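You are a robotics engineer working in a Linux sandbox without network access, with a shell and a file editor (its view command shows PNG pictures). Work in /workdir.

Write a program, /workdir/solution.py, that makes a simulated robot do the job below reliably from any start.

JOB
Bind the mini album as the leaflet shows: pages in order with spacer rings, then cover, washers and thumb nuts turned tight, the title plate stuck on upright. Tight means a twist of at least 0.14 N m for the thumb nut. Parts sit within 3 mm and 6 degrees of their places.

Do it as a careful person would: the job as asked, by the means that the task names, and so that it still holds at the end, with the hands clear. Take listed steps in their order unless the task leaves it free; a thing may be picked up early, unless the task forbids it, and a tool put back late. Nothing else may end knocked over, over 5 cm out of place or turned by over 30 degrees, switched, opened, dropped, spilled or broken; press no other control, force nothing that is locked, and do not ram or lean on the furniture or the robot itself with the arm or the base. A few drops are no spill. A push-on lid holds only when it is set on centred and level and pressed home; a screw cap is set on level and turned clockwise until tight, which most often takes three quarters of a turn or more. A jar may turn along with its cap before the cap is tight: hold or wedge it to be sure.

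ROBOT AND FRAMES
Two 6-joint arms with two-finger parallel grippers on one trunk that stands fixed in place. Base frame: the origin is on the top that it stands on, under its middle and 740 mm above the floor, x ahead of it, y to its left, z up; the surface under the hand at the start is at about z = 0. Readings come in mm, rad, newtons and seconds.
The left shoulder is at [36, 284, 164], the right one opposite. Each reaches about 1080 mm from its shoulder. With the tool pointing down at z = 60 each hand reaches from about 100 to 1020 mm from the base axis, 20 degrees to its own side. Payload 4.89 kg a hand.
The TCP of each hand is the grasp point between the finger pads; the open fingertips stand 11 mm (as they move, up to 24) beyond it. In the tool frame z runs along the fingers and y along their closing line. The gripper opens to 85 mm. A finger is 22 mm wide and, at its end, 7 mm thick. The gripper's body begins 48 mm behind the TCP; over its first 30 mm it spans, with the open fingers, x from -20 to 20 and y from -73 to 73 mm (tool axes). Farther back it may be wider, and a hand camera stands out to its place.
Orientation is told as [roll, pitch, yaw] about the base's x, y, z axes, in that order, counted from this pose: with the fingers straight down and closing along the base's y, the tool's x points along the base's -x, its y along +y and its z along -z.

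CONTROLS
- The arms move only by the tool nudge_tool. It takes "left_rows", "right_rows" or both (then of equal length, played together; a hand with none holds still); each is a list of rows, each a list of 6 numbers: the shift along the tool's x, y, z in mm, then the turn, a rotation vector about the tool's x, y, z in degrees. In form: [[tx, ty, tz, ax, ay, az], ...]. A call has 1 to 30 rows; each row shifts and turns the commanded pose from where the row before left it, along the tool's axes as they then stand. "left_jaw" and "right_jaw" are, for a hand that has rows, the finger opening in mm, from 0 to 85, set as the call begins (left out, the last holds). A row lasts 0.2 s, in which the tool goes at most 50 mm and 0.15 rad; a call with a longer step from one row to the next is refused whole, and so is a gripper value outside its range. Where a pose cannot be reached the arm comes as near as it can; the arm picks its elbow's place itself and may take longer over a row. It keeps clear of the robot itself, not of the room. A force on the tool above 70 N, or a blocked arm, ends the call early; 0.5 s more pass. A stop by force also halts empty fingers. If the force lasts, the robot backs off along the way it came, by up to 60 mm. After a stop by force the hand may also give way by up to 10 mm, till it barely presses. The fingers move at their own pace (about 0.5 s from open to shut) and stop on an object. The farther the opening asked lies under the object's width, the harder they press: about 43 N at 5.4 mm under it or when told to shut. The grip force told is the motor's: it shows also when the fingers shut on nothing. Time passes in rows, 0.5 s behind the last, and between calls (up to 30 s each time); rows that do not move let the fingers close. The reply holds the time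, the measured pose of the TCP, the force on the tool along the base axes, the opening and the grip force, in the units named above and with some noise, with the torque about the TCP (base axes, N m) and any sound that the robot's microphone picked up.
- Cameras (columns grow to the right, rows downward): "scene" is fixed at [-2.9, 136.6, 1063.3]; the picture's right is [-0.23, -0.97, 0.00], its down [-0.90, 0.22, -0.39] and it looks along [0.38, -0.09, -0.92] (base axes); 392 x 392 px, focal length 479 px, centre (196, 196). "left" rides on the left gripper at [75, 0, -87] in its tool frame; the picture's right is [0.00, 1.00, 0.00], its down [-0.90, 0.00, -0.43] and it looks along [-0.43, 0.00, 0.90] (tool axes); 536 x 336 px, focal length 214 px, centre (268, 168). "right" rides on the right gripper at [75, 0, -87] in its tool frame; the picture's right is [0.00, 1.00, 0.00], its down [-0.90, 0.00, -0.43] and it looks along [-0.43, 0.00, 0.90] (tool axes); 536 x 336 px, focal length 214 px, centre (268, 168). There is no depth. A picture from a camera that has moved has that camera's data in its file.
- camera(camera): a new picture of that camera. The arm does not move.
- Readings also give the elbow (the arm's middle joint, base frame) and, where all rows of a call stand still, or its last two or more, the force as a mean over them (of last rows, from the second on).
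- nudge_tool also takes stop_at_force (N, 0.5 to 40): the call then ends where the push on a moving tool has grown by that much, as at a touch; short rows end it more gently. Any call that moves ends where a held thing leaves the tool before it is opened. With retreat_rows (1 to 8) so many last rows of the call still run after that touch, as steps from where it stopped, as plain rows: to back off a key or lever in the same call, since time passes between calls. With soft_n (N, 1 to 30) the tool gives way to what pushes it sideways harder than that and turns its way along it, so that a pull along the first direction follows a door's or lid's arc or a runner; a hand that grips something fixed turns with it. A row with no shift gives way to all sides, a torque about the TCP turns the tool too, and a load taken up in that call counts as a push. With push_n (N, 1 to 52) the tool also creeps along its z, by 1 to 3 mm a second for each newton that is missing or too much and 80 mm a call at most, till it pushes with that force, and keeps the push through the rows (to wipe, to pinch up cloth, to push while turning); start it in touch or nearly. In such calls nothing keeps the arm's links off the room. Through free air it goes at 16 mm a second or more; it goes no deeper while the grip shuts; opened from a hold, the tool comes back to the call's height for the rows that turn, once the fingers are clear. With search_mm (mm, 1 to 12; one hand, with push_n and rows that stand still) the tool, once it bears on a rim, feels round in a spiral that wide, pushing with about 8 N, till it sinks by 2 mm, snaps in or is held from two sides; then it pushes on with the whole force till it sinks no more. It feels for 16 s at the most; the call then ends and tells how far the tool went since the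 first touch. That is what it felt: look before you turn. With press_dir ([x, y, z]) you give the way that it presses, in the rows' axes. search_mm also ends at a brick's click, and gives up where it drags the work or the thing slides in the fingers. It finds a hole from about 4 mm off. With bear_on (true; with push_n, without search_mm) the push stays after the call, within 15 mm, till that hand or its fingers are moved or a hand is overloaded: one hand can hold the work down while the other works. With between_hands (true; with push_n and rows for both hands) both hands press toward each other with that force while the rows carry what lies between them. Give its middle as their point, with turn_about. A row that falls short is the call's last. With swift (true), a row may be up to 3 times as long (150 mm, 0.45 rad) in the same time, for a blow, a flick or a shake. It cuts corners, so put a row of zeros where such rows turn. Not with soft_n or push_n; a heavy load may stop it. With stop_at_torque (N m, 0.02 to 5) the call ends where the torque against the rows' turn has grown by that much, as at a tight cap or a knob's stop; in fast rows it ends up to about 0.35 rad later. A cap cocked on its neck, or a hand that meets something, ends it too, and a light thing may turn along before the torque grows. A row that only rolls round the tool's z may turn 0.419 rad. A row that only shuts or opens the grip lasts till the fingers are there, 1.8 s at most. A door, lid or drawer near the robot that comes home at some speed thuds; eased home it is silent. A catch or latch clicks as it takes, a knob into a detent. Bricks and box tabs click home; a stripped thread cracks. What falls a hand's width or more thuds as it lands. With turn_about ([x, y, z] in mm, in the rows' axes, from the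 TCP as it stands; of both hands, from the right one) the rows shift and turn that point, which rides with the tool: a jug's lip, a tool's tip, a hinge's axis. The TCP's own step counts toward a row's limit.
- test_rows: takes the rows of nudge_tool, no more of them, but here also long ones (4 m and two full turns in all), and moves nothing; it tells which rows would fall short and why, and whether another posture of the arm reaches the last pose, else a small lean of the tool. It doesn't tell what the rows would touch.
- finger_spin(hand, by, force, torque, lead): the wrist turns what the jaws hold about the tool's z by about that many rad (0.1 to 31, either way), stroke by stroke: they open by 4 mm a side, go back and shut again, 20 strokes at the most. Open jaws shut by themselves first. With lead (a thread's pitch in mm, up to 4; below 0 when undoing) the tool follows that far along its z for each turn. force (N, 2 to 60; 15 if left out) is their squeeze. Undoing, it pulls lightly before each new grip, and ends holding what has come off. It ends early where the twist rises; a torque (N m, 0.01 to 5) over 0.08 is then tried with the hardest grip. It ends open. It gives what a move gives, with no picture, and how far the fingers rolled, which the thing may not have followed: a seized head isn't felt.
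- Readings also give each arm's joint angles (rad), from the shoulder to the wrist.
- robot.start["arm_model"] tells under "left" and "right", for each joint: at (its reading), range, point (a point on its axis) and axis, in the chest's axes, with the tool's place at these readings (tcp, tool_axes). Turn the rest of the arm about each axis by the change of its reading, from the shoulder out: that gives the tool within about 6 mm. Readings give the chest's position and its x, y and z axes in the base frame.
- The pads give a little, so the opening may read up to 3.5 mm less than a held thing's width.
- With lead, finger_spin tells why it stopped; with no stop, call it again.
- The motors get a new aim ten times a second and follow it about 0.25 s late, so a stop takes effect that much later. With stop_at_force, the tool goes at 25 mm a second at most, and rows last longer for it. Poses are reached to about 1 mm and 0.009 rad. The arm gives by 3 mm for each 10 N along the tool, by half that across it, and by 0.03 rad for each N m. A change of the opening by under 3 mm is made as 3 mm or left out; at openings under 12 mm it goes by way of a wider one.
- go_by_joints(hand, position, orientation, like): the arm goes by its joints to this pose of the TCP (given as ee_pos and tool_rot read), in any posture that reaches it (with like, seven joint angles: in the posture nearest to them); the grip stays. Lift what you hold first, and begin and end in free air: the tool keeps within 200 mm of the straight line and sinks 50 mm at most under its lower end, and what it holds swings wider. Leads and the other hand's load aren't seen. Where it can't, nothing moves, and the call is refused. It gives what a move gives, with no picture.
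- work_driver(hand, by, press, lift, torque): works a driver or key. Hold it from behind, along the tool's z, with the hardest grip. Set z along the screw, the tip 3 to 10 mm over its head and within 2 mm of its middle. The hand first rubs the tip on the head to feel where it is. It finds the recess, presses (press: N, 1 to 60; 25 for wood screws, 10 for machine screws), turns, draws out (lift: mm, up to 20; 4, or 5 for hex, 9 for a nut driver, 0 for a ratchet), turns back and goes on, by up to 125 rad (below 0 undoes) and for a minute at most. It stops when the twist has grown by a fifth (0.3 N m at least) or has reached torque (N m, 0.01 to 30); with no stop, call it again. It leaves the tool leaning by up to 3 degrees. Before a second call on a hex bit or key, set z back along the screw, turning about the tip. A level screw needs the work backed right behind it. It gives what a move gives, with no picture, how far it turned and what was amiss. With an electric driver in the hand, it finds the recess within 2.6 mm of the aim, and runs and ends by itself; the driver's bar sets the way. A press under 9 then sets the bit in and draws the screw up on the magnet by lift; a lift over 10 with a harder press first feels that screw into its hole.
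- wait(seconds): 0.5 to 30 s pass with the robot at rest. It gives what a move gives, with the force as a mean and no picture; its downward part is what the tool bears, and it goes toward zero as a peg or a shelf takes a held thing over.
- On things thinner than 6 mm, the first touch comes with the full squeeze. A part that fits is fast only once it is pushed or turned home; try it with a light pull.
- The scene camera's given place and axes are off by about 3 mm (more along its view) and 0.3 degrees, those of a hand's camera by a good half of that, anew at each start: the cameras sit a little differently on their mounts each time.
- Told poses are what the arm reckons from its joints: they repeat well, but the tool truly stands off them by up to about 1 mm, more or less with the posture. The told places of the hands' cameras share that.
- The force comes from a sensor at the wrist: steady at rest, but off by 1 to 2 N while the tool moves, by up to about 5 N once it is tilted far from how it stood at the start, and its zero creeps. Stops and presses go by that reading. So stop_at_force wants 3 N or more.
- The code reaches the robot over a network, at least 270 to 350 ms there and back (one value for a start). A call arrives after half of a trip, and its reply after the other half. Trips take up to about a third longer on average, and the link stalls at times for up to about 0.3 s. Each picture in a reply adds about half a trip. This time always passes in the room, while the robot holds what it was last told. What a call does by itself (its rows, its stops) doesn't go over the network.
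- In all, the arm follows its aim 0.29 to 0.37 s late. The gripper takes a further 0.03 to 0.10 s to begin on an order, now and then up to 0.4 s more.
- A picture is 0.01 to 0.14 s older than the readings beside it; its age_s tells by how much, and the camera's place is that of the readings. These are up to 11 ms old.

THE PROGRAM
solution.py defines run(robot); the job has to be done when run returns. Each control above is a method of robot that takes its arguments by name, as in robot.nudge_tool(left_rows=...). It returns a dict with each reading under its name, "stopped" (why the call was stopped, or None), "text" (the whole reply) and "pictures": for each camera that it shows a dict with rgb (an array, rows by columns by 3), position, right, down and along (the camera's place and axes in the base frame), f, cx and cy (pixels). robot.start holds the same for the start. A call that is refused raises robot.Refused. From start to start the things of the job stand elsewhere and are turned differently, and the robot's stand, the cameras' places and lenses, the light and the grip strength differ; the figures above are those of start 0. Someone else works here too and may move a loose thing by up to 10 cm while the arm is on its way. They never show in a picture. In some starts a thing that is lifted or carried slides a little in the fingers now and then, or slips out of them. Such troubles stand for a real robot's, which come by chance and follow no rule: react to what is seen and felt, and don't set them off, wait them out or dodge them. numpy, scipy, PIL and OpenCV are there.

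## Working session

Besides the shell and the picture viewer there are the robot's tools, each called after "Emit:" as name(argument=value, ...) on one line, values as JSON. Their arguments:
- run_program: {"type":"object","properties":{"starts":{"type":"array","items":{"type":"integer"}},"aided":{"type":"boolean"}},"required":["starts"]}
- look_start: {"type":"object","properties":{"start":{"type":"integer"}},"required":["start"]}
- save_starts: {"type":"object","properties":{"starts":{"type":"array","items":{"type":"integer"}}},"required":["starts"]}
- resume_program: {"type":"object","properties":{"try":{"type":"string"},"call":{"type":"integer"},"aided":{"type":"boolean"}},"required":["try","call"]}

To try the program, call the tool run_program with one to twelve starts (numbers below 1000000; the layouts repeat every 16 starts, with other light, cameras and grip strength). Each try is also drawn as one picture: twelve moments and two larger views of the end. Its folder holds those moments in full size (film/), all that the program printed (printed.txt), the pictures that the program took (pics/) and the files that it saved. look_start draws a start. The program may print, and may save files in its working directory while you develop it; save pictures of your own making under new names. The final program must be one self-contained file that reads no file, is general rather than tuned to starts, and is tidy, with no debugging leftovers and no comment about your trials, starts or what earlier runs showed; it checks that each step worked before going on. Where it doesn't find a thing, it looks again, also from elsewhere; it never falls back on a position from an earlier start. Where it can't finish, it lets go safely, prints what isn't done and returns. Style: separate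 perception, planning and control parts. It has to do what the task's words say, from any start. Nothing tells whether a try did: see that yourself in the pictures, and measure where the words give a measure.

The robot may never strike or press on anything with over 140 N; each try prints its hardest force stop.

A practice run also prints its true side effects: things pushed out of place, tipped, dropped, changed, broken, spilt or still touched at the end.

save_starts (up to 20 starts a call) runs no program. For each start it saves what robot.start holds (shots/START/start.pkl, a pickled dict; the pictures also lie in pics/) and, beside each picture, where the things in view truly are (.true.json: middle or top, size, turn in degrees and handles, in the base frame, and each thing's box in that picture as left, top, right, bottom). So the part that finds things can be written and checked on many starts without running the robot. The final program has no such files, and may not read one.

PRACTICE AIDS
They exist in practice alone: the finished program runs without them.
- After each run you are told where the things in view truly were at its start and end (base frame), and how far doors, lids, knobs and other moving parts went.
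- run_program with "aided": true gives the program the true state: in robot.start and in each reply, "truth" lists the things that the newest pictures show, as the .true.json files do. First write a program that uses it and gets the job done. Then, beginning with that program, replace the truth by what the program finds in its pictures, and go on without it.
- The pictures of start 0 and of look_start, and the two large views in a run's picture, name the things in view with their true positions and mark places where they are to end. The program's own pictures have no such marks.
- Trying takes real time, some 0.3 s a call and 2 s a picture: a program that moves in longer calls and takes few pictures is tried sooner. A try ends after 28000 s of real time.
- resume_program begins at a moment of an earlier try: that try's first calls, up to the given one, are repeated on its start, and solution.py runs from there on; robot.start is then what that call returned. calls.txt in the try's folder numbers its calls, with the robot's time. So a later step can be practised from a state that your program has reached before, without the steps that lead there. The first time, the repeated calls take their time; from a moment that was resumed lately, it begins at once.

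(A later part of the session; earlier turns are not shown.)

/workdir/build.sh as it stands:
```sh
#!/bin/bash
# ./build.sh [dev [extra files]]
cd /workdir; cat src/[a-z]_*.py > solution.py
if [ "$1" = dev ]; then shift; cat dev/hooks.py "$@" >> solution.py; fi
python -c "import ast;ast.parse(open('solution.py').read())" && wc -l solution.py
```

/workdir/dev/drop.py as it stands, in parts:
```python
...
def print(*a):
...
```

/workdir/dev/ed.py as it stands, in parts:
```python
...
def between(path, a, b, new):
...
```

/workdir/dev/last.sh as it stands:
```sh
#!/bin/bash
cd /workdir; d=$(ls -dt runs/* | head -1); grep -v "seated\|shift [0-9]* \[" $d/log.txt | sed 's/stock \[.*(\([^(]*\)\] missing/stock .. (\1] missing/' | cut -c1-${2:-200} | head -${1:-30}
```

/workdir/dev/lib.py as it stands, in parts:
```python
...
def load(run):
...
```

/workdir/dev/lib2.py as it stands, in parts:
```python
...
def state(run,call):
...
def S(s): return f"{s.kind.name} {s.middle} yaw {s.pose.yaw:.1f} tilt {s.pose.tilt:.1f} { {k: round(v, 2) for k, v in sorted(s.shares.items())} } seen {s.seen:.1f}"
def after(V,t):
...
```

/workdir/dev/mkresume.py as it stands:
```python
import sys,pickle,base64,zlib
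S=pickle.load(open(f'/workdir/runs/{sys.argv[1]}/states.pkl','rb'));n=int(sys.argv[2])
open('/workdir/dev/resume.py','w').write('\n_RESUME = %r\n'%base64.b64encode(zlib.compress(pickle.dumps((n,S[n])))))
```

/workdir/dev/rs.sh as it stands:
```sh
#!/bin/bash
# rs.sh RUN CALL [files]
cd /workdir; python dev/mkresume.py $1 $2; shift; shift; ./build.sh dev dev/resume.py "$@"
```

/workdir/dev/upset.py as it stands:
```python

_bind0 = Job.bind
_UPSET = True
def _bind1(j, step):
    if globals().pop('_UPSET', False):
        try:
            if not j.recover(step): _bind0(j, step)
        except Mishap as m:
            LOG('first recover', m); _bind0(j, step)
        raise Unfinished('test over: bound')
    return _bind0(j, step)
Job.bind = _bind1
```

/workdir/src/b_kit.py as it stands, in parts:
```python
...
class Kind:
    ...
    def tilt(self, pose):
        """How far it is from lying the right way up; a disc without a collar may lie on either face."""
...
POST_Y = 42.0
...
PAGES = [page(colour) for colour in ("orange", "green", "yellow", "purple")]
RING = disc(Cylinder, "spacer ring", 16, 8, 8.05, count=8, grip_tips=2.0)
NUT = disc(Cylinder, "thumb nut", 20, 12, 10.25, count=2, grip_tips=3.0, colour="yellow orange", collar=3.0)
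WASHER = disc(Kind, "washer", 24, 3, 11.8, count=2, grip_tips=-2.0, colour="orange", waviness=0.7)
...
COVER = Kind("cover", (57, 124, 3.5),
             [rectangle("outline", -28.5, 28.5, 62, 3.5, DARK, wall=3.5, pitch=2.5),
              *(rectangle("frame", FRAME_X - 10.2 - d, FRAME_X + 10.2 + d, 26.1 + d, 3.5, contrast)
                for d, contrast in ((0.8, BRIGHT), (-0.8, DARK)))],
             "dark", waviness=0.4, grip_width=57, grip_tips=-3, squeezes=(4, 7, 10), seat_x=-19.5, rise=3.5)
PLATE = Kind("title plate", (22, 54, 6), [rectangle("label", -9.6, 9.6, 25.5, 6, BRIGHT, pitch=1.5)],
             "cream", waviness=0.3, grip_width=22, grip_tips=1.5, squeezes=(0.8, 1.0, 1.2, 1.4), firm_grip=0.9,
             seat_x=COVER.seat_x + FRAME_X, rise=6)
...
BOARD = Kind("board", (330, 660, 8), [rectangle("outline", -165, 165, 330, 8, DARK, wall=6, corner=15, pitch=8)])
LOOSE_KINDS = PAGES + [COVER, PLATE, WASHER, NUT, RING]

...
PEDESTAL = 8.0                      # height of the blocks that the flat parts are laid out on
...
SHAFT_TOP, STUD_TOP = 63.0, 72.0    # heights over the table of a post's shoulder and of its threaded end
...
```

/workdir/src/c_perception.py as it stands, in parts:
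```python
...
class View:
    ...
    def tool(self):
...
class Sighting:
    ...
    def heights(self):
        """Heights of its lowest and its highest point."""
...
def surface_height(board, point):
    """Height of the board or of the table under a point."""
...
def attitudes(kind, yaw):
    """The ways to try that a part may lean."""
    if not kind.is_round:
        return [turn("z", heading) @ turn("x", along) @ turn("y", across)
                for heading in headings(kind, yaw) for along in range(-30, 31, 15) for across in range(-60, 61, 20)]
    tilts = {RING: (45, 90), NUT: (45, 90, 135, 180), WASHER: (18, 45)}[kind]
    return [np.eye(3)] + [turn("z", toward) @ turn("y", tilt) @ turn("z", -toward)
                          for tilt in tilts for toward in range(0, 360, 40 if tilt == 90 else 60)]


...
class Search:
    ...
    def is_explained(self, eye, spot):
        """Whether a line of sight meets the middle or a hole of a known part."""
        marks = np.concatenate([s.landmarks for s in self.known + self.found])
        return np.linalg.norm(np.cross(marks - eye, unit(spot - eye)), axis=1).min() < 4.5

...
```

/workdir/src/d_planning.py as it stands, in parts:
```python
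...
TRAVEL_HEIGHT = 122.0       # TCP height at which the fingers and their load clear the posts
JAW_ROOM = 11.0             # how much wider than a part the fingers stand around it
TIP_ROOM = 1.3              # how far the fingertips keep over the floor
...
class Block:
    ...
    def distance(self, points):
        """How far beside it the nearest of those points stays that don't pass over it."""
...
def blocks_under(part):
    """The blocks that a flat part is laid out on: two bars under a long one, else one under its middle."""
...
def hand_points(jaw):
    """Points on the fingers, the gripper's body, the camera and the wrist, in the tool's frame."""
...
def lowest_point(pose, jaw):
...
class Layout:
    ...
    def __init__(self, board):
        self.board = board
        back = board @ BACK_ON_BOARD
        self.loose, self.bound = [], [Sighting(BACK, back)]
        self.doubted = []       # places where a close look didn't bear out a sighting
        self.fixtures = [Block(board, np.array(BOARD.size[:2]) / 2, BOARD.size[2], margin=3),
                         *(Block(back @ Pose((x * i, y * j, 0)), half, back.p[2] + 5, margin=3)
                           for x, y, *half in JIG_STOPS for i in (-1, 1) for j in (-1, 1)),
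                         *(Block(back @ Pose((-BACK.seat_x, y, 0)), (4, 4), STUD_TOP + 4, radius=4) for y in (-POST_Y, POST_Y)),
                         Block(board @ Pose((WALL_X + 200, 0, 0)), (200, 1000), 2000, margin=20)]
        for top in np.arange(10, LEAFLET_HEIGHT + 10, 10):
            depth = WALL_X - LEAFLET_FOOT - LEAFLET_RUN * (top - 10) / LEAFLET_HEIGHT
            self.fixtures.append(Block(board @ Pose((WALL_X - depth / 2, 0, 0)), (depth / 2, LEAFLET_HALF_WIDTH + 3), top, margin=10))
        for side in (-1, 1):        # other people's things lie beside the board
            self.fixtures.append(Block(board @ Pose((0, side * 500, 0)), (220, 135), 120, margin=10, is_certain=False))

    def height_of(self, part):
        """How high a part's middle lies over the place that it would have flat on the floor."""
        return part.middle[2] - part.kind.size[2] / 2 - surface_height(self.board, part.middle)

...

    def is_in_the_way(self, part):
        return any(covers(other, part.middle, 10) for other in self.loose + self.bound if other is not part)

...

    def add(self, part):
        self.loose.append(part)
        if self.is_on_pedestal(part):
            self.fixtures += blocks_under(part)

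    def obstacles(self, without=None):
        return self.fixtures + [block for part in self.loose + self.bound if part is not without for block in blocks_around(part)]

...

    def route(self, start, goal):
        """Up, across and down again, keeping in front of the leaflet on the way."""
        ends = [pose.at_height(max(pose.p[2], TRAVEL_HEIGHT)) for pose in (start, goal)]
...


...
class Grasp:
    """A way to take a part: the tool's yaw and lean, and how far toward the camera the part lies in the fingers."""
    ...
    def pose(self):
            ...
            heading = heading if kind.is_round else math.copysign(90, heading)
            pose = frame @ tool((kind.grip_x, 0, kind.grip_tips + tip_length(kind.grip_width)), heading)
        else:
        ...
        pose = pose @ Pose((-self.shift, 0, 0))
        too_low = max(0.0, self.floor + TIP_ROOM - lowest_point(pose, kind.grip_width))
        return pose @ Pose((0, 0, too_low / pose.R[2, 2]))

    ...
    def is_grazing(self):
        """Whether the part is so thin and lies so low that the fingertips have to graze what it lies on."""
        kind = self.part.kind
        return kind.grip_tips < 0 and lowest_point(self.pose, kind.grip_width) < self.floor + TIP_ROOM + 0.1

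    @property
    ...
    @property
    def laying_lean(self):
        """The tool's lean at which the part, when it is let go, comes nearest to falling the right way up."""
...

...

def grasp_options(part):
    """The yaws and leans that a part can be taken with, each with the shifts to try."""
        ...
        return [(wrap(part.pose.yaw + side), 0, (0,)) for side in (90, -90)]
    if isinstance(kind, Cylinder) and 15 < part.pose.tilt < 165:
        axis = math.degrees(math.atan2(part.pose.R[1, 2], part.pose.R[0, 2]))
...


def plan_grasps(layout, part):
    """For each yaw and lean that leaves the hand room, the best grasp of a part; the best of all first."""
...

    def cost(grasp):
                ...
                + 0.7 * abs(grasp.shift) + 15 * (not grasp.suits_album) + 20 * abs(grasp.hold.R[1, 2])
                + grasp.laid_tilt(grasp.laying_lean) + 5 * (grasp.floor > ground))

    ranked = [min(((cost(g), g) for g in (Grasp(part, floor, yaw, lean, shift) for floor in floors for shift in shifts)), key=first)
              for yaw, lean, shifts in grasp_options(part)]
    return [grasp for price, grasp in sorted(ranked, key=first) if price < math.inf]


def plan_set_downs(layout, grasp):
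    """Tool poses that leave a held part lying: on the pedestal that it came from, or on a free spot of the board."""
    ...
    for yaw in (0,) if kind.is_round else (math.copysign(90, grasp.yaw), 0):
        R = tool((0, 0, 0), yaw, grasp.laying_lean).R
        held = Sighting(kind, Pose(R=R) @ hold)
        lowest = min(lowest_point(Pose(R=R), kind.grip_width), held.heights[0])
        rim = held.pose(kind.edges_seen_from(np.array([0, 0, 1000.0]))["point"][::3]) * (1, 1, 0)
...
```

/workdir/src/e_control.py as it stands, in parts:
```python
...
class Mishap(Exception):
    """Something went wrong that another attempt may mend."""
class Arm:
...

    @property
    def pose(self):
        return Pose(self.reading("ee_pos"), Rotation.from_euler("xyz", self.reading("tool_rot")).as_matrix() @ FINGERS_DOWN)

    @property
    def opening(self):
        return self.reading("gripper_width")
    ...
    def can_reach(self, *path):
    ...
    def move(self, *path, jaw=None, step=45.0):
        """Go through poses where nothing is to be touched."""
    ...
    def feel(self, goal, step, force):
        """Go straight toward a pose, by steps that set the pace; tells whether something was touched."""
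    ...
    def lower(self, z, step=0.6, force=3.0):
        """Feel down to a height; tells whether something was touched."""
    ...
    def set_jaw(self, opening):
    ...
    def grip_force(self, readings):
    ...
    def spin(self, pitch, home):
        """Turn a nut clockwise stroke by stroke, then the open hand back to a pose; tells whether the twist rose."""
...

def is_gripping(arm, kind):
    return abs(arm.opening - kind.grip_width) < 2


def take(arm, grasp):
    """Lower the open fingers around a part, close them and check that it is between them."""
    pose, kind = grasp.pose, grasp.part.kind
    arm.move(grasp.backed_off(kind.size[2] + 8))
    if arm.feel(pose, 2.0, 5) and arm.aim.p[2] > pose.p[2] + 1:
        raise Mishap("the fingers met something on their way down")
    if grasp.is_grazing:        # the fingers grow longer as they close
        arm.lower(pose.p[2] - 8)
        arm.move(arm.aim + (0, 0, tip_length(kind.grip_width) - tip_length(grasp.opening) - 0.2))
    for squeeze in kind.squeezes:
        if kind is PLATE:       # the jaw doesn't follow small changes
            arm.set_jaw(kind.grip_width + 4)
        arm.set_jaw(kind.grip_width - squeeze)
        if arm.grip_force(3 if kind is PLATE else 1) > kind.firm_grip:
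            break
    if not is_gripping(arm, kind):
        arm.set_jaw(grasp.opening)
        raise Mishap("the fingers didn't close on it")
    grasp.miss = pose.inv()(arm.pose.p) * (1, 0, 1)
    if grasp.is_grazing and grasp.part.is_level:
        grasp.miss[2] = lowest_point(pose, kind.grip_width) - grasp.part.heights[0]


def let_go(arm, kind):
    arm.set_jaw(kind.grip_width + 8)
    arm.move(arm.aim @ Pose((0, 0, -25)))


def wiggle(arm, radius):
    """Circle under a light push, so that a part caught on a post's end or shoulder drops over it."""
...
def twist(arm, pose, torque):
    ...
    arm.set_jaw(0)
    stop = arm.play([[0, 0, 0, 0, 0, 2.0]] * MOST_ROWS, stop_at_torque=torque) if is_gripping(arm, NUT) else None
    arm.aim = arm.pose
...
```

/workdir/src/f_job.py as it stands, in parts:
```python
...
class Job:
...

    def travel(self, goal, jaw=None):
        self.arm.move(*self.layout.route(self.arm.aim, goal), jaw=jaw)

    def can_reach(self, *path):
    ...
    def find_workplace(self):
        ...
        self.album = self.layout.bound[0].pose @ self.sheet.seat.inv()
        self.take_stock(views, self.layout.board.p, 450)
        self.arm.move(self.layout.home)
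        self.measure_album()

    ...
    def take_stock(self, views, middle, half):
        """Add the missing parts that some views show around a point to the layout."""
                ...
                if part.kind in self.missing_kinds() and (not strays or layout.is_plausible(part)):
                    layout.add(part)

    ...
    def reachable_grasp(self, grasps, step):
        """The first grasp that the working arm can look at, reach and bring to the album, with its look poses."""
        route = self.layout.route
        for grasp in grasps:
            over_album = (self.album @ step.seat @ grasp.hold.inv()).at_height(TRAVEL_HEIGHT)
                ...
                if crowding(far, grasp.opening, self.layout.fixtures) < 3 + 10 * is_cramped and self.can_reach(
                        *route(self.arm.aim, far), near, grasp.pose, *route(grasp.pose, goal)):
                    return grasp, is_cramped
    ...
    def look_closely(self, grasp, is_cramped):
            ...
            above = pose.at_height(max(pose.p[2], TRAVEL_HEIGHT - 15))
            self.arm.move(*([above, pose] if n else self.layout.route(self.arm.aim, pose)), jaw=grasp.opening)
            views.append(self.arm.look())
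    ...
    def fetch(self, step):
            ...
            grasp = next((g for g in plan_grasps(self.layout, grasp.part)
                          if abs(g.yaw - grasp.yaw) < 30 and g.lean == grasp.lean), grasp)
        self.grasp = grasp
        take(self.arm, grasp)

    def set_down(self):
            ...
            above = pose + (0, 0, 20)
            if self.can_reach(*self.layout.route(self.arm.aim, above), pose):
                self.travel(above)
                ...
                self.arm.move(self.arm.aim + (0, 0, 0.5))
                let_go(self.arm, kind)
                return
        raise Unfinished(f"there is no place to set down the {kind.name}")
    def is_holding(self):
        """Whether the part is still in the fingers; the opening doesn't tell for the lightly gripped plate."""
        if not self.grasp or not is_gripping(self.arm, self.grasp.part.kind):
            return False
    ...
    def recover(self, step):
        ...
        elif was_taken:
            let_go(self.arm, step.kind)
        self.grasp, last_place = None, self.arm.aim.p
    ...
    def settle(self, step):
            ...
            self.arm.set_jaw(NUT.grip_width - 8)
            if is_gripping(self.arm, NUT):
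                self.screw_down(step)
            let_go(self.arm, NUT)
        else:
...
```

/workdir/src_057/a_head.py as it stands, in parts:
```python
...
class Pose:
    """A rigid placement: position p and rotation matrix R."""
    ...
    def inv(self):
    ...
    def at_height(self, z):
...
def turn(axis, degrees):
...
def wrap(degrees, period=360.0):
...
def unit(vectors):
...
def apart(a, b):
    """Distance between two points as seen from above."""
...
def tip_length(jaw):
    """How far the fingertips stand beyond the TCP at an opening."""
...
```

```bash
cd /workdir && awk '$1>=262 && $1<=304 && $2=="test"' runs/065_start1017/full.txt | cut -c1-210 | head -16; echo; awk '$1>=895 && $1<=927 && $2=="test"' runs/065_start1016/full.txt | cut -c1-200 | head -5; cat > dev/t20.py <<'EOF'
exec(open('/workdir/dev/lib2.py').read())
for run,call,t in [('065_start1016',873,1570),('065_start1017',236,396.2)]:
    V=after(load(run),t);j=state(run,call);n=len(j.layout.loose);t0=time.time()
    j.take_stock(V,j.arm.aim.p,180)
    for s in j.layout.loose[n:]:
        print(run,[v.n for v in V],S(s))
        print('   ',[(g.yaw,g.lean,g.shift,g.floor) for g in plan_grasps(j.layout,s)][:3])
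        for yaw,lean,sh in grasp_options(s):
            g=Grasp(s,8,yaw,lean,0);pts=g.pose(hand_points(g.opening))
            print(g.pose.p,[(b.pose.p,b.half,b.top,round(b.distance(pts),1)) for b in j.layout.obstacles(s) if b.distance(pts)<3])
EOF
python dev/t20.py;  python dev/crop.py 065_start1017 321 36 50 85 57 58 59 60 61 62 63; cp view/show.png view/a.png;  python dev/crop.py 065_start1009 370 45 40 100 20 21 22 23 24 25 26 29; cp view/show.png view/b.png; python dev/crop.py 065_start1009 370 85 20 100 27 28 31 32 33 34 35 36 39 40; cp view/show.png view/c.png; python dev/crop.py 065_start1016 316 213 11 60 175 176 177 178 179 180 181; cp view/show.png view/d.png; cat > dev/stack.py <<'EOF'
import cv2,numpy as np,sys
I=[cv2.imread(f'/workdir/view/{c}.png') for c in sys.argv[1]];w=max(i.shape[1] for i in I)
cv2.imwrite('/workdir/view/show.png',np.vstack([np.pad(i,((0,0),(0,w-i.shape[1]),(0,0))) for i in I]))
EOF
python dev/stack.py abcd
```

```text
276 test left left hand would fall short: row 4, 5, 6 (row 4: the arm would meet the robot's body; short by 39.0 mm and 0.0 rad; another posture of the arm reaches the last pose)
277 test left left hand would fall short: row 2, 3, 4, 5, 6 (row 2: the arm would meet the robot's body; short by 15.0 mm and 0.157 rad; another posture of the arm reaches the last pose)
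278 test left left hand would fall short: row 2, 3, 4, 5, 6 (row 2: the arm would meet the robot's body; short by 29.0 mm and 0.297 rad; another posture of the arm reaches the last pose)
279 test left left hand would fall short: row 2, 3, 4 (row 2: the arm would meet the robot's body; short by 30.0 mm and 0.332 rad; another posture of the arm reaches the last pose)
282 test left left hand would fall short: row 4, 5, 6 (row 4: the arm would meet the robot's body; short by 39.0 mm and 0.0 rad; another posture of the arm reaches the last pose)
283 test left left hand would fall short: row 2, 3, 4, 5, 6 (row 2: the arm would meet the robot's body; short by 11.0 mm and 0.175 rad; another posture of the arm reaches the last pose)
284 test left left hand would fall short: row 2, 3, 4, 5, 6 (row 2: the arm would meet the robot's body; short by 21.0 mm and 0.332 rad; another posture of the arm reaches the last pose)
285 test left left hand would fall short: row 2, 3, 4 (row 2: the arm would meet the robot's body; short by 23.0 mm and 0.384 rad; another posture of the arm reaches the last pose)
295 test right right hand would fall short: row 2, 3, 4, 5, 6 (row 2: the arm would meet the robot's body; short by 32.0 mm and 0.332 rad; another posture of the arm reaches the last pose)
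296 test right right hand would fall short: row 2, 3, 4 (row 2: the arm would meet the robot's body; short by 29.0 mm and 0.297 rad; another posture of the arm reaches the last pose)
297 test right right hand would fall short: row 2, 3, 4, 5, 6 (row 2: the arm would meet the robot's body; short by 27.0 mm and 0.279 rad; another posture of the arm reaches the last pose)
298 test right right hand would fall short: row 2, 3, 4, 5 (row 2: the arm would meet the robot's body; short by 30.0 mm and 0.349 rad; another posture of the arm reaches the last pose)
301 test right right hand would fall short: row 2, 3, 4, 5 (row 2: the arm would meet the robot's body; short by 26.0 mm and 0.384 rad; another posture of the arm reaches the last pose)
302 test right right hand would fall short: row 2, 3, 4 (row 2: the arm would meet the robot's body; short by 21.0 mm and 0.332 rad; another posture of the arm reaches the last pose)
303 test right right hand would fall short: row 2, 3, 4, 5, 6 (row 2: the arm would meet the robot's body; short by 20.0 mm and 0.314 rad; another posture of the arm reaches the last pose)
304 test right right hand would fall short: row 2, 3, 4, 5 (row 2: the arm would meet the robot's body; short by 23.0 mm and 0.401 rad; another posture of the arm reaches the last pose)

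065_start1016 [175, 176, 177, 178, 179, 180, 181] title plate [315.99 211.65  11.29] yaw -4.5 tilt 0.0 {'label': 0.96} seen 4.6
    []
[315.99 211.65  33.99] [(array([275.41, 221.36,  15.74]), (np.float64(21.0), 6), np.float64(15.737258448035695), np.float64(-3.5))]
[315.99 211.65  33.99] [(array([275.41, 221.36,  15.74]), (np.float64(21.0), 6), np.float64(15.737258448035695), np.float64(-3.5))]
065_start1017 [57, 58, 59, 60, 61, 62, 63] green page [322.39  36.61  50.36] yaw -1.9 tilt 62.3 {'hole': 0.71, 'outline': 0.74, 'photo': 0.74} seen 5.0
    [(88.12888590952798, 0, 0, np.float64(17.190530815955455)), (-91.871114090472, 0, 0, np.float64(17.190530815955455))]
[298.89  36.82  55.93] [(array([313.37,  35.44,  11.61]), (12.0, 43.0), np.float64(22.613155238365493), np.float64(-6.2))]
[298.89  36.82  55.93] [(array([313.37,  35.44,  11.61]), (12.0, 43.0), np.float64(22.613155238365493), np.float64(-6.2))]
```

View /workdir/view/show.png

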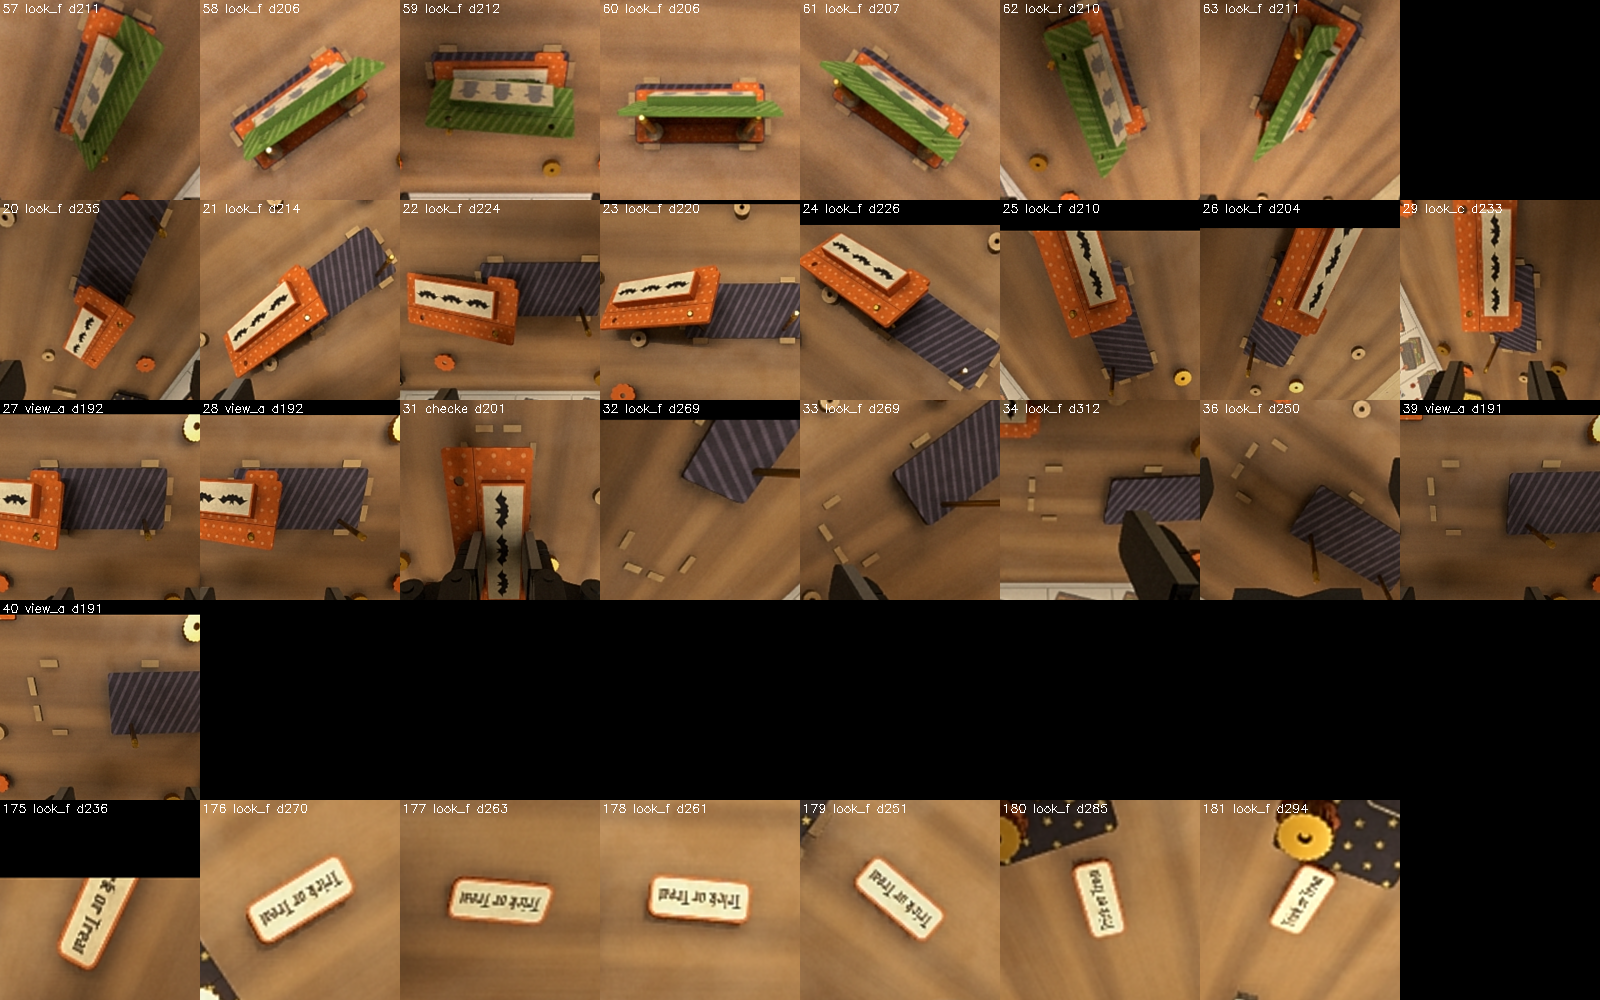

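```bash
cd /workdir && cat > dev/p3.py <<'EOF'
import sys; sys.path.insert(0,'dev'); from ed import *
# --- kit
sub(K,'LOOSE_KINDS = PAGES + [COVER, PLATE, WASHER, NUT, RING]','SHEETS = PAGES + [COVER]\nLOOSE_KINDS = SHEETS + [PLATE, WASHER, NUT, RING]')
# --- perception
between(V,'''    @property
    def landmarks(self):''','''    @property
    def score(self):''','''    @property
    def holes(self):
        """Where a page's or the cover's holes are."""
        return [self.pose((-self.kind.seat_x, y, self.kind.rise / 2)) for y in (-POST_Y, POST_Y) if self.kind in SHEETS]

''')
sub(V,'np.concatenate([s.landmarks for s in self.known + self.found])','np.array([mark for s in self.known + self.found for mark in (s.pose((0, 0, s.kind.size[2])), *s.holes)])')
sub(V,'for across in range(-60, 61, 20)]','for across in range(-80, 81, 20)]')
# --- planning
sub(P,'''        self.doubted = []       # places where a close look didn't bear out a sighting
''','''        self.pedestals = []     # middles of the parts that were found laid out on blocks
        self.doubted = []       # places where a close look didn't bear out a sighting
''')
between(P,'    def height_of(self, part):','    def is_in_the_way','''    def note_pedestals(self):
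        """Count the blocks that the flat parts are laid out on among the fixtures."""
        for part in self.loose:
            lift = part.heights[0] - surface_height(self.board, part.middle)
            if part.is_level and not isinstance(part.kind, Cylinder) and abs(lift - PEDESTAL) < 3:
                self.pedestals.append(part.middle)
                self.fixtures += blocks_under(part)

    def is_on_pedestal(self, part):
        return part.is_level and any(np.linalg.norm(part.middle - middle) < 4 for middle in self.pedestals)

''')
between(P,'    def add(self, part):','    def obstacles(','')
between(P,'    def route(self, start, goal):','        gates =','''    def route(self, start, goal, height=TRAVEL_HEIGHT):
        """Up, across and down again, keeping in front of the leaflet on the way."""
        ends = [pose.at_height(max(pose.p[2], height)) for pose in (start, goal)]
''')
between(P,'''    @property
    def opening(self):''','''    @property
    def is_square''','''    travel_height = TRAVEL_HEIGHT
    slants = ((0, 0), (-20, 0), (20, 0), (-45, 0))      # leans and rolls that the part may be laid down with

    @property
    def width(self):
        return self.part.kind.grip_width

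    @property
    def opening(self):
        return self.width + JAW_ROOM

''')
sub(P,'lowest_point(pose, kind.grip_width))\n        return pose @','lowest_point(pose, self.width))\n        return pose @')
sub(P,'kind.grip_tips + tip_length(kind.grip_width)), heading)','kind.grip_tips + tip_length(self.width)), heading)')
sub(P,'''        kind = self.part.kind
        return kind.grip_tips < 0 and lowest_point(self.pose, kind.grip_width) < self.floor + TIP_ROOM + 0.1
''','''        return self.part.kind.grip_tips < 0 and lowest_point(self.pose, self.width) < self.floor + TIP_ROOM + 0.1
''')
between(P,'''    def laying_lean(self):''','''    @property
    def suits_album''','''    def laying_slant(self):
        """The tool's slant at which the part, when it is let go, comes nearest to falling the right way up."""
        return min(self.slants, key=lambda slant: self.laid_tilt(slant) + abs(sum(slant)) / 10)

    def laid_tilt(self, slant):
        return max(35.0, self.part.kind.tilt(tool((0, 0, 0), 0, *slant) @ self.hold))

''')
between(P,'def grasp_options(part):','    if isinstance(kind, Cylinder) and 15','''class EdgePinch(Grasp):
    """A pinch at the upper edge of a page or cover that leans steeply, from which it is laid on its back."""
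    is_square = False
    travel_height = TRAVEL_HEIGHT + 50
    slants = ((0, -45), (0, 45))
    depth = 13.0

    @property
    def width(self):
        return self.part.kind.rise

    @property
    def pose(self):
        outward, _, normal = self.part.pose.R.T
        inward, across = -outward * np.sign(outward[2]), normal * np.sign(normal @ turn("z", self.yaw)[:, 1])
        reach = self.depth - self.part.kind.size[0] / 2 - tip_length(self.width)
        return Pose(self.part.pose((0, 0, self.width / 2)) + reach * inward,
                    np.column_stack([np.cross(across, inward), across, inward]))

    def backed_off(self, distance):
        return self.pose @ Pose((0, 0, -distance))

    def look_poses(self, is_cramped):
        aside = unit(self.part.pose.R[:, 2] * (1, 1, 0))
        return [tool(self.part.middle + aside * distance + (0, 0, 100), self.yaw) for distance in (60, 30)]


def grasp_options(part):
    """The yaws and leans that a part can be taken with, each with the shifts to try."""
    kind = part.kind
    if not kind.is_round:
        return [(wrap(part.pose.yaw + side), 0, (0,)) for side in (90, -90) if part.pose.tilt < 65]
''')
sub(P,'grasp.laid_tilt(grasp.laying_lean)','grasp.laid_tilt(grasp.laying_slant)')
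sub(P,'''              for yaw, lean, shifts in grasp_options(part)]
''','''              for yaw, lean, shifts in grasp_options(part)]
    if part.kind in SHEETS and abs(part.pose.R[2, 0]) > 0.65:
        ranked += [(cost(g), g) for g in (EdgePinch(part, ground, wrap(part.pose.yaw + side)) for side in (90, -90))]
''')
sub(P,'R = tool((0, 0, 0), yaw, grasp.laying_lean).R','R = tool((0, 0, 0), yaw, *grasp.laying_slant).R')
sub(P,'lowest_point(Pose(R=R), kind.grip_width)','lowest_point(Pose(R=R), grasp.width)')
sub(P,'''def plan_set_downs(''','''def plan_unhooking(grasp, album):
    """Tool poses that lift a sheet off a post that it hangs on, after levelling it, since it would jam aslant."""
    normal = grasp.part.pose.R[:, 2]
    levelling = unit(np.cross(normal, (0, 0, 1))) * math.radians(grasp.part.pose.tilt)
    for hole, y in itertools.product(grasp.part.holes, (-POST_Y, POST_Y)):
        if grasp.is_square and apart(hole, album((0, y, 0))) < 4 and hole[2] < STUD_TOP + 2:
            arc = [Pose(hole, spin(levelling * k / 5)) @ (grasp.pose + -hole) for k in range(1, 6)]
            return arc + [arc[-1].at_height(TRAVEL_HEIGHT)]
    return []


def plan_set_downs(''')
# --- control
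sub(C,'''def is_gripping(arm, kind):
    return abs(arm.opening - kind.grip_width) < 2''','''def is_gripping(arm, width):
    return abs(arm.opening - width) < 2''')
between(C,'def take(','def wiggle(','''def take(arm, grasp):
    """Lower the open fingers around a part, close them and check that it is between them."""
    pose, kind, width = grasp.pose, grasp.part.kind, grasp.width
    arm.move(grasp.backed_off(35), grasp.backed_off(kind.size[2] + 8))
    if arm.feel(pose, 2.0, 5) and arm.aim.p[2] > pose.p[2] + 1:
        raise Mishap("the fingers met something on their way down")
    if grasp.is_grazing:        # the fingers grow longer as they close
        arm.lower(pose.p[2] - 8)
        arm.move(arm.aim + (0, 0, tip_length(width) - tip_length(grasp.opening) - 0.2))
    for squeeze in kind.squeezes:
        if kind is PLATE:       # the jaw doesn't follow small changes
            arm.set_jaw(width + 4)
        arm.set_jaw(width - squeeze)
        if arm.grip_force(3 if kind is PLATE else 1) > kind.firm_grip:
            break
    if not is_gripping(arm, width):
        arm.set_jaw(grasp.opening)
        raise Mishap("the fingers didn't close on it")
    grasp.miss = pose.inv()(arm.pose.p) * (1, 0, 1)
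    if grasp.is_grazing and grasp.part.is_level:
        grasp.miss[2] = lowest_point(pose, width) - grasp.part.heights[0]


def let_go(arm, width):
    arm.set_jaw(width + 8)
    arm.move(arm.aim @ Pose((0, 0, -25)))


''')
sub(C,'''    if not is_gripping(arm, kind):
        raise Mishap("it has left''','''    if not is_gripping(arm, kind.grip_width):
        raise Mishap("it has left''')
sub(C,'if is_gripping(arm, NUT) else','if is_gripping(arm, NUT.grip_width) else')
# --- job
sub(J,'''        self.take_stock(views, self.layout.board.p, 450)
''','''        self.take_stock(views, self.layout.board.p, 450)
        self.layout.note_pedestals()
''')
sub(J,'layout.add(part)','layout.loose.append(part)')
sub(J,'''    def travel(self, goal, jaw=None):
        self.arm.move(*self.layout.route(self.arm.aim, goal), jaw=jaw)
''','''    def route_to(self, goal):
        return self.layout.route(self.arm.aim, goal, self.grasp.travel_height if self.grasp else TRAVEL_HEIGHT)

    def travel(self, goal, jaw=None):
        self.arm.move(*self.route_to(goal), jaw=jaw)
''')
sub(J,'''        route = self.layout.route
''','')
sub(J,'''*route(self.arm.aim, far), near, grasp.pose, *route(grasp.pose, goal)):''','''*self.route_to(far), near, grasp.pose, *self.layout.route(grasp.pose, goal, grasp.travel_height)):''')
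sub(J,'self.layout.route(self.arm.aim, pose)), jaw','self.route_to(pose)), jaw')
sub(J,'self.can_reach(*self.layout.route(self.arm.aim, above), pose)','self.can_reach(*self.route_to(above), pose)')
sub(J,'''                          if abs(g.yaw - grasp.yaw) < 30 and g.lean == grasp.lean), grasp)
        self.grasp = grasp
        take(self.arm, grasp)
''','''                          if abs(g.yaw - grasp.yaw) < 30 and (g.lean, g.width) == (grasp.lean, grasp.width)), grasp)
        self.grasp = grasp
        take(self.arm, grasp)
        unhooking = plan_unhooking(grasp, self.album)
        if unhooking:
            self.arm.move(*unhooking, step=3.0)
''')
sub(J,'''                let_go(self.arm, kind)
                return''','''                let_go(self.arm, grasp.width)
                return''')
sub(J,'not is_gripping(self.arm, self.grasp.part.kind)','not is_gripping(self.arm, self.grasp.width)')
sub(J,'let_go(self.arm, step.kind)','let_go(self.arm, self.grasp.width)')
sub(J,'        let_go(arm, kind)\n','        let_go(arm, kind.grip_width)\n')
sub(J,'is_gripping(self.arm, NUT):','is_gripping(self.arm, NUT.grip_width):')
sub(J,'let_go(self.arm, NUT)','let_go(self.arm, NUT.grip_width)')
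EOF
python dev/p3.py; grep -n "let_go\|is_gripping\|height_of\|landmarks\|laying_lean" src/*.py | cut -c1-150
cat >> dev/upset.py <<'EOF'
def _FIX(j):
    L = j.layout
    if 'pedestals' not in L.__dict__:
        L.pedestals = []; L.fixtures = [b for b in L.fixtures if not (b.top < 20 and b.margin == 5) or abs(abs(L.board.inv()(b.pose.p)[1]) - 255) < 35 or abs(abs(L.board.inv()(b.pose.p)[1]) - 125) < 3]
EOF
dev/rs.sh 065_start1017 236 dev/upset.py
```

```text
src/e_control.py:166:def is_gripping(arm, width):
src/e_control.py:185:    if not is_gripping(arm, width):
src/e_control.py:193:def let_go(arm, width):
src/e_control.py:206:    if not is_gripping(arm, kind.grip_width):
src/e_control.py:240:    stop = arm.play([[0, 0, 0, 0, 0, 2.0]] * MOST_ROWS, stop_at_torque=torque) if is_gripping(arm, NUT.grip_width) else None
src/f_job.py:256:                let_go(self.arm, grasp.width)
src/f_job.py:262:        if not self.grasp or not is_gripping(self.arm, self.grasp.width):
src/f_job.py:275:            let_go(self.arm, self.grasp.width)
src/f_job.py:320:        let_go(arm, kind.grip_width)
src/f_job.py:353:            if is_gripping(self.arm, NUT.grip_width):
src/f_job.py:355:            let_go(self.arm, NUT.grip_width)
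1970 solution.py
```

Emit:
resume_program(try="065_start1017", call=236, aided=true)

```text
start 1017: the program ran to its end; ended at 523 s after 75 calls; force stops 0; side effects: none; picture: runs/066_start1017/film.png
truly, at the start (base frame, mm): album page middle [320.0, -220.0, 21.0], turned -90.0 degrees; spacer ring middle [338.0, -106.0, 12.0], turned -132.0 degrees; spacer ring middle [131.0, 28.0, 8.0], turned -90.0 degrees; album page middle [215.0, 290.0, 21.0], turned -90.0 degrees; spacer ring middle [202.0, 202.0, 12.0], turned -124.0 degrees; spacer ring middle [172.0, 35.0, 12.0], turned -47.0 degrees; album page middle [420.0, 290.0, 21.0], turned -90.0 degrees; spacer ring middle [273.0, -102.0, 12.0], turned -175.0 degrees; spacer ring middle [121.0, -37.0, 4.0], turned 74.0 degrees; album page middle [215.0, -220.0, 21.0], turned -90.0 degrees; spacer ring middle [523.0, 329.0, 4.0], turned -119.0 degrees; spacer ring middle [294.0, 237.0, 12.0], turned 35.0 degrees; album front cover middle [421.0, -220.0, 18.0], turned -90.0 degrees; title plate middle [320.0, 290.0, 19.0], turned -90.0 degrees; flower washer middle [410.0, 160.0, 18.0], turned -90.0 degrees; flower washer middle [410.0, -90.0, 18.0], turned -90.0 degrees
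truly, at the end (base frame, mm): album page middle [321.0, 35.0, 17.0], turned -90.0 degrees; spacer ring middle [340.0, 78.0, 19.0], turned -132.0 degrees; spacer ring middle [131.0, 28.0, 8.0], turned -90.0 degrees; album page middle [193.0, -91.0, 13.0], turned 178.0 degrees; spacer ring middle [172.0, 35.0, 12.0], turned -47.0 degrees; album page middle [420.0, 290.0, 21.0], turned -90.0 degrees; spacer ring middle [341.0, -7.0, 19.0], turned -175.0 degrees; spacer ring middle [121.0, -37.0, 4.0], turned 74.0 degrees; album page middle [215.0, -220.0, 21.0], turned -90.0 degrees; spacer ring middle [523.0, 329.0, 4.0], turned -119.0 degrees; spacer ring middle [294.0, 237.0, 12.0], turned 36.0 degrees; album front cover middle [421.0, -220.0, 18.0], turned -90.0 degrees; title plate middle [320.0, 290.0, 19.0], turned -90.0 degrees; flower washer middle [410.0, 160.0, 18.0], turned -90.0 degrees; flower washer middle [410.0, -90.0, 18.0], turned -90.0 degrees; thumb nut middle [420.0, 95.0, 14.0], turned -90.0 degrees
green page at 23 mm: it has to be laid down and taken anew
green page at 23 mm: the left arm stopped: it fell short
green page at 23 mm: the left arm stopped: it fell short
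green page at 23 mm: the left arm stopped: it fell short
green page at 23 mm: the left arm stopped: it fell short
green page at 23 mm: the left arm stopped: it fell short
green page at 23 mm: the left arm stopped: it fell short
green page at 23 mm: the left arm stopped: it fell short
green page at 23 mm: the left arm stopped: it fell short
Stopped: the green page at 23 mm couldn't be bound
Stopped: the left arm stopped: it fell short
Not done: green page at 23 mm; spacer ring on the left post at 26 mm; spacer ring on the right post at 26 mm; yellow page at 34 mm; spacer ring on the left post at 36 mm; spacer ring on the right post at 36 mm; purple page at 44 mm; spacer ring on the left post at 47 mm; spacer ring on the right post at 47 mm; cover at 55 mm; washer on the left post at 59 mm; washer on the right post at 59 mm; thumb nut on the left post at 62 mm; thumb nut on the right post at 62 mm; title plate at 59 mm
```

```bash
cd /workdir && dev/last.sh; dev/rs.sh 065_start1009 69 dev/upset.py
```

```text
[   0.0] == recover call 236 green page at 23 mm
[ 439.6] stock .. ('page', 322, 36, 50, 0.74, 62)] missing []
[ 446.0] == bind call 268 green page at 23 mm
[ 466.0]    again #11 green page [320.73  36.95  48.94] yaw -1.5 tilt 63 {'hole': 0.88, 'outline': 0.93, 'photo': 1.0} seen 0.9 moved [-1.72  0.36 -1.56] [('page', [321.0, 36.0, 50.0], -92.0, 63)]
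[ 468.1]    again #12 green page [321.03  37.14  48.26] yaw -1.4 tilt 62 {'hole': 0.86, 'outline': 0.93, 'photo': 0.97} seen 1.5 moved [ 0.3   0.19 -0.69] [('page', [321.0, 36.0, 50.0], -92.0, 63)]
[ 477.2]    took green page shift 0.0 l p[343.   31.9  81.4] aim[342.8   32.58  80.76] yaw 92.1 F[-0.3, -1.7, 1.9] Tz -0.17 w 3.2 g 38.3 want [342.8   32.58  80.76]
[ 477.2] >> green page at 23 mm: it has to be laid down and taken anew
[ 477.2] == recover call 288 green page at 23 mm
[ 492.8]    touch to 55.0 l p[ 193.3 -105.7   55.7] aim[ 193.01 -105.31   55.7 ] yaw -0.2 F[1.1, -1.8, 2.5] Tz 0.09 w 2.7 g 38.0
[ 499.0] >> green page at 23 mm: the left arm stopped: it fell short
[ 499.0] == recover call 296 green page at 23 mm
[ 502.7] >> green page at 23 mm: the left arm stopped: it fell short
[ 502.7] == recover call 298 green page at 23 mm
[ 505.7] >> green page at 23 mm: the left arm stopped: it fell short
[ 505.7] == recover call 300 green page at 23 mm
[ 508.6] >> green page at 23 mm: the left arm stopped: it fell short
[ 508.6] == recover call 302 green page at 23 mm
[ 511.6] >> green page at 23 mm: the left arm stopped: it fell short
[ 511.6] == recover call 304 green page at 23 mm
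[ 514.5] >> green page at 23 mm: the left arm stopped: it fell short
[ 514.5] == recover call 306 green page at 23 mm
[ 517.5] >> green page at 23 mm: the left arm stopped: it fell short
[ 517.5] == recover call 308 green page at 23 mm
[ 520.5] >> green page at 23 mm: the left arm stopped: it fell short
[ 520.5] >> Stopped: the green page at 23 mm couldn't be bound
[ 522.4] >> Stopped: the left arm stopped: it fell short
[ 522.4] >> Not done: green page at 23 mm; spacer ring on the left post at 26 mm; spacer ring on the right post at 26 mm; yellow page at 34 mm; spacer ring on the left post at 36 mm; spacer ring on th
[ 522.4] end, cpu 4.980199078
1970 solution.py
```

Emit:
resume_program(try="065_start1009", call=69, aided=true)

```text
start 1009: the program ran to its end; ended at 210 s after 57 calls; force stops 0; side effects: none; picture: runs/067_start1009/film.png
truly, at the start (base frame, mm): album page middle [370.0, -170.0, 21.0], turned -90.0 degrees; spacer ring middle [555.0, 414.0, 4.0], turned -50.0 degrees; spacer ring middle [362.0, 205.0, 12.0], turned 8.0 degrees; album page middle [265.0, 340.0, 21.0], turned -90.0 degrees; spacer ring middle [265.0, 83.0, 12.0], turned 166.0 degrees; spacer ring middle [194.0, -242.0, 12.0], turned -54.0 degrees; album page middle [470.0, 340.0, 21.0], turned -90.0 degrees; spacer ring middle [334.0, -73.0, 12.0], turned -128.0 degrees; spacer ring middle [158.0, -25.0, 4.0], turned -15.0 degrees; album page middle [265.0, -170.0, 21.0], turned -90.0 degrees; spacer ring middle [116.0, 177.0, 4.0], turned 142.0 degrees; spacer ring middle [401.0, -25.0, 12.0], turned 82.0 degrees; album front cover middle [471.0, -170.0, 18.0], turned -90.0 degrees; title plate middle [370.0, 340.0, 19.0], turned -90.0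 degrees; flower washer middle [460.0, 210.0, 18.0], turned -90.0 degrees; flower washer middle [460.0, -40.0, 18.0], turned -90.0 degrees
truly, at the end (base frame, mm): album page middle [370.0, 85.0, 17.0], turned -90.0 degrees; spacer ring middle [555.0, 414.0, 4.0], turned -50.0 degrees; spacer ring middle [362.0, 205.0, 12.0], turned 9.0 degrees; album page middle [265.0, 340.0, 21.0], turned -90.0 degrees; spacer ring middle [265.0, 83.0, 12.0], turned 166.0 degrees; spacer ring middle [194.0, -242.0, 12.0], turned -54.0 degrees; album page middle [470.0, 340.0, 21.0], turned -90.0 degrees; spacer ring middle [334.0, -73.0, 12.0], turned -128.0 degrees; spacer ring middle [158.0, -25.0, 4.0], turned -15.0 degrees; album page middle [265.0, -170.0, 21.0], turned -90.0 degrees; spacer ring middle [116.0, 177.0, 4.0], turned 142.0 degrees; spacer ring middle [401.0, -25.0, 12.0], turned 82.0 degrees; album front cover middle [471.0, -170.0, 18.0], turned -90.0 degrees; title plate middle [370.0, 340.0, 19.0], turned -90.0 degrees; flower washer middle [460.0, 210.0, 18.0], turned -90.0 degrees; flower washer middle [460.0, -40.0, 18.0], turned -90.0 degrees
Stopped: test over: bound
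Not done: orange page at 12 mm; spacer ring on the left post at 15 mm; spacer ring on the right post at 15 mm; green page at 23 mm; spacer ring on the left post at 26 mm; spacer ring on the right post at 26 mm; yellow page at 34 mm; spacer ring on the left post at 36 mm; spacer ring on the right post at 36 mm; purple page at 44 mm; spacer ring on the left post at 47 mm; spacer ring on the right post at 47 mm; cover at 55 mm; washer on the left post at 59 mm; washer on the right post at 59 mm; thumb nut on the left post at 62 mm; thumb nut on the right post at 62 mm; title plate at 59 mm
```

```bash
cd /workdir && dev/last.sh
```

```text
[   0.0] == recover call 69 orange page at 12 mm
[ 140.6] stock .. ('page', 370, 4, 49, 0.86, 27)] missing []
[ 153.3] == bind call 99 orange page at 12 mm
[ 157.9]    again #9 orange page [370.53   4.08  50.18] yaw -1.1 tilt 28 {'hole': 0.88, 'outline': 0.95, 'photo': 1.0} seen 1.0 moved [-0.2  -0.91  0.67] [('page', [369.0, 5.0, 49.0], -92.0, 28)]
[ 160.3]    again #10 orange page [370.74   4.38  49.61] yaw -1.5 tilt 28 {'hole': 0.92, 'outline': 0.96, 'photo': 1.0} seen 1.8 moved [ 0.21  0.3  -0.56] [('page', [369.0, 5.0, 49.0], -92.0, 28)]
[ 168.6]    took orange page shift 0 l p[356.4  -2.2  68.5] aim[356.97  -2.12  68.36] yaw 81.6 F[-0.1, 1.2, 0.9] Tz -0.1 w 24.1 g 27.0 want [356.97  -2.12  68.36]
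[ 175.5]    inhand #11 orange page [-0.59 -0.07  0.01] -0.41 {'photo': 1.0, 'hole': 1.0, 'outline': 1.0} 0.70 [371.91  85.32  97.97] [('page', [370.0, 85.0, 98.0], -91.0, 1)]
[ 179.3]    weigh -0.7
[ 196.4]    touch to 37.5 l p[365.7  84.7  41.3] aim[365.75  84.68  41.3 ] yaw 90.4 F[-0.3, -0.2, 1.6] Tz 0.01 w 24.1 g 26.6
[ 206.3] >> Stopped: test over: bound
[ 209.3] >> Not done: orange page at 12 mm; spacer ring on the left post at 15 mm; spacer ring on the right post at 15 mm; green page at 23 mm; spacer ring on the left post at 26 mm; spacer ring on th
[ 209.3] end, cpu 9.814586075
```

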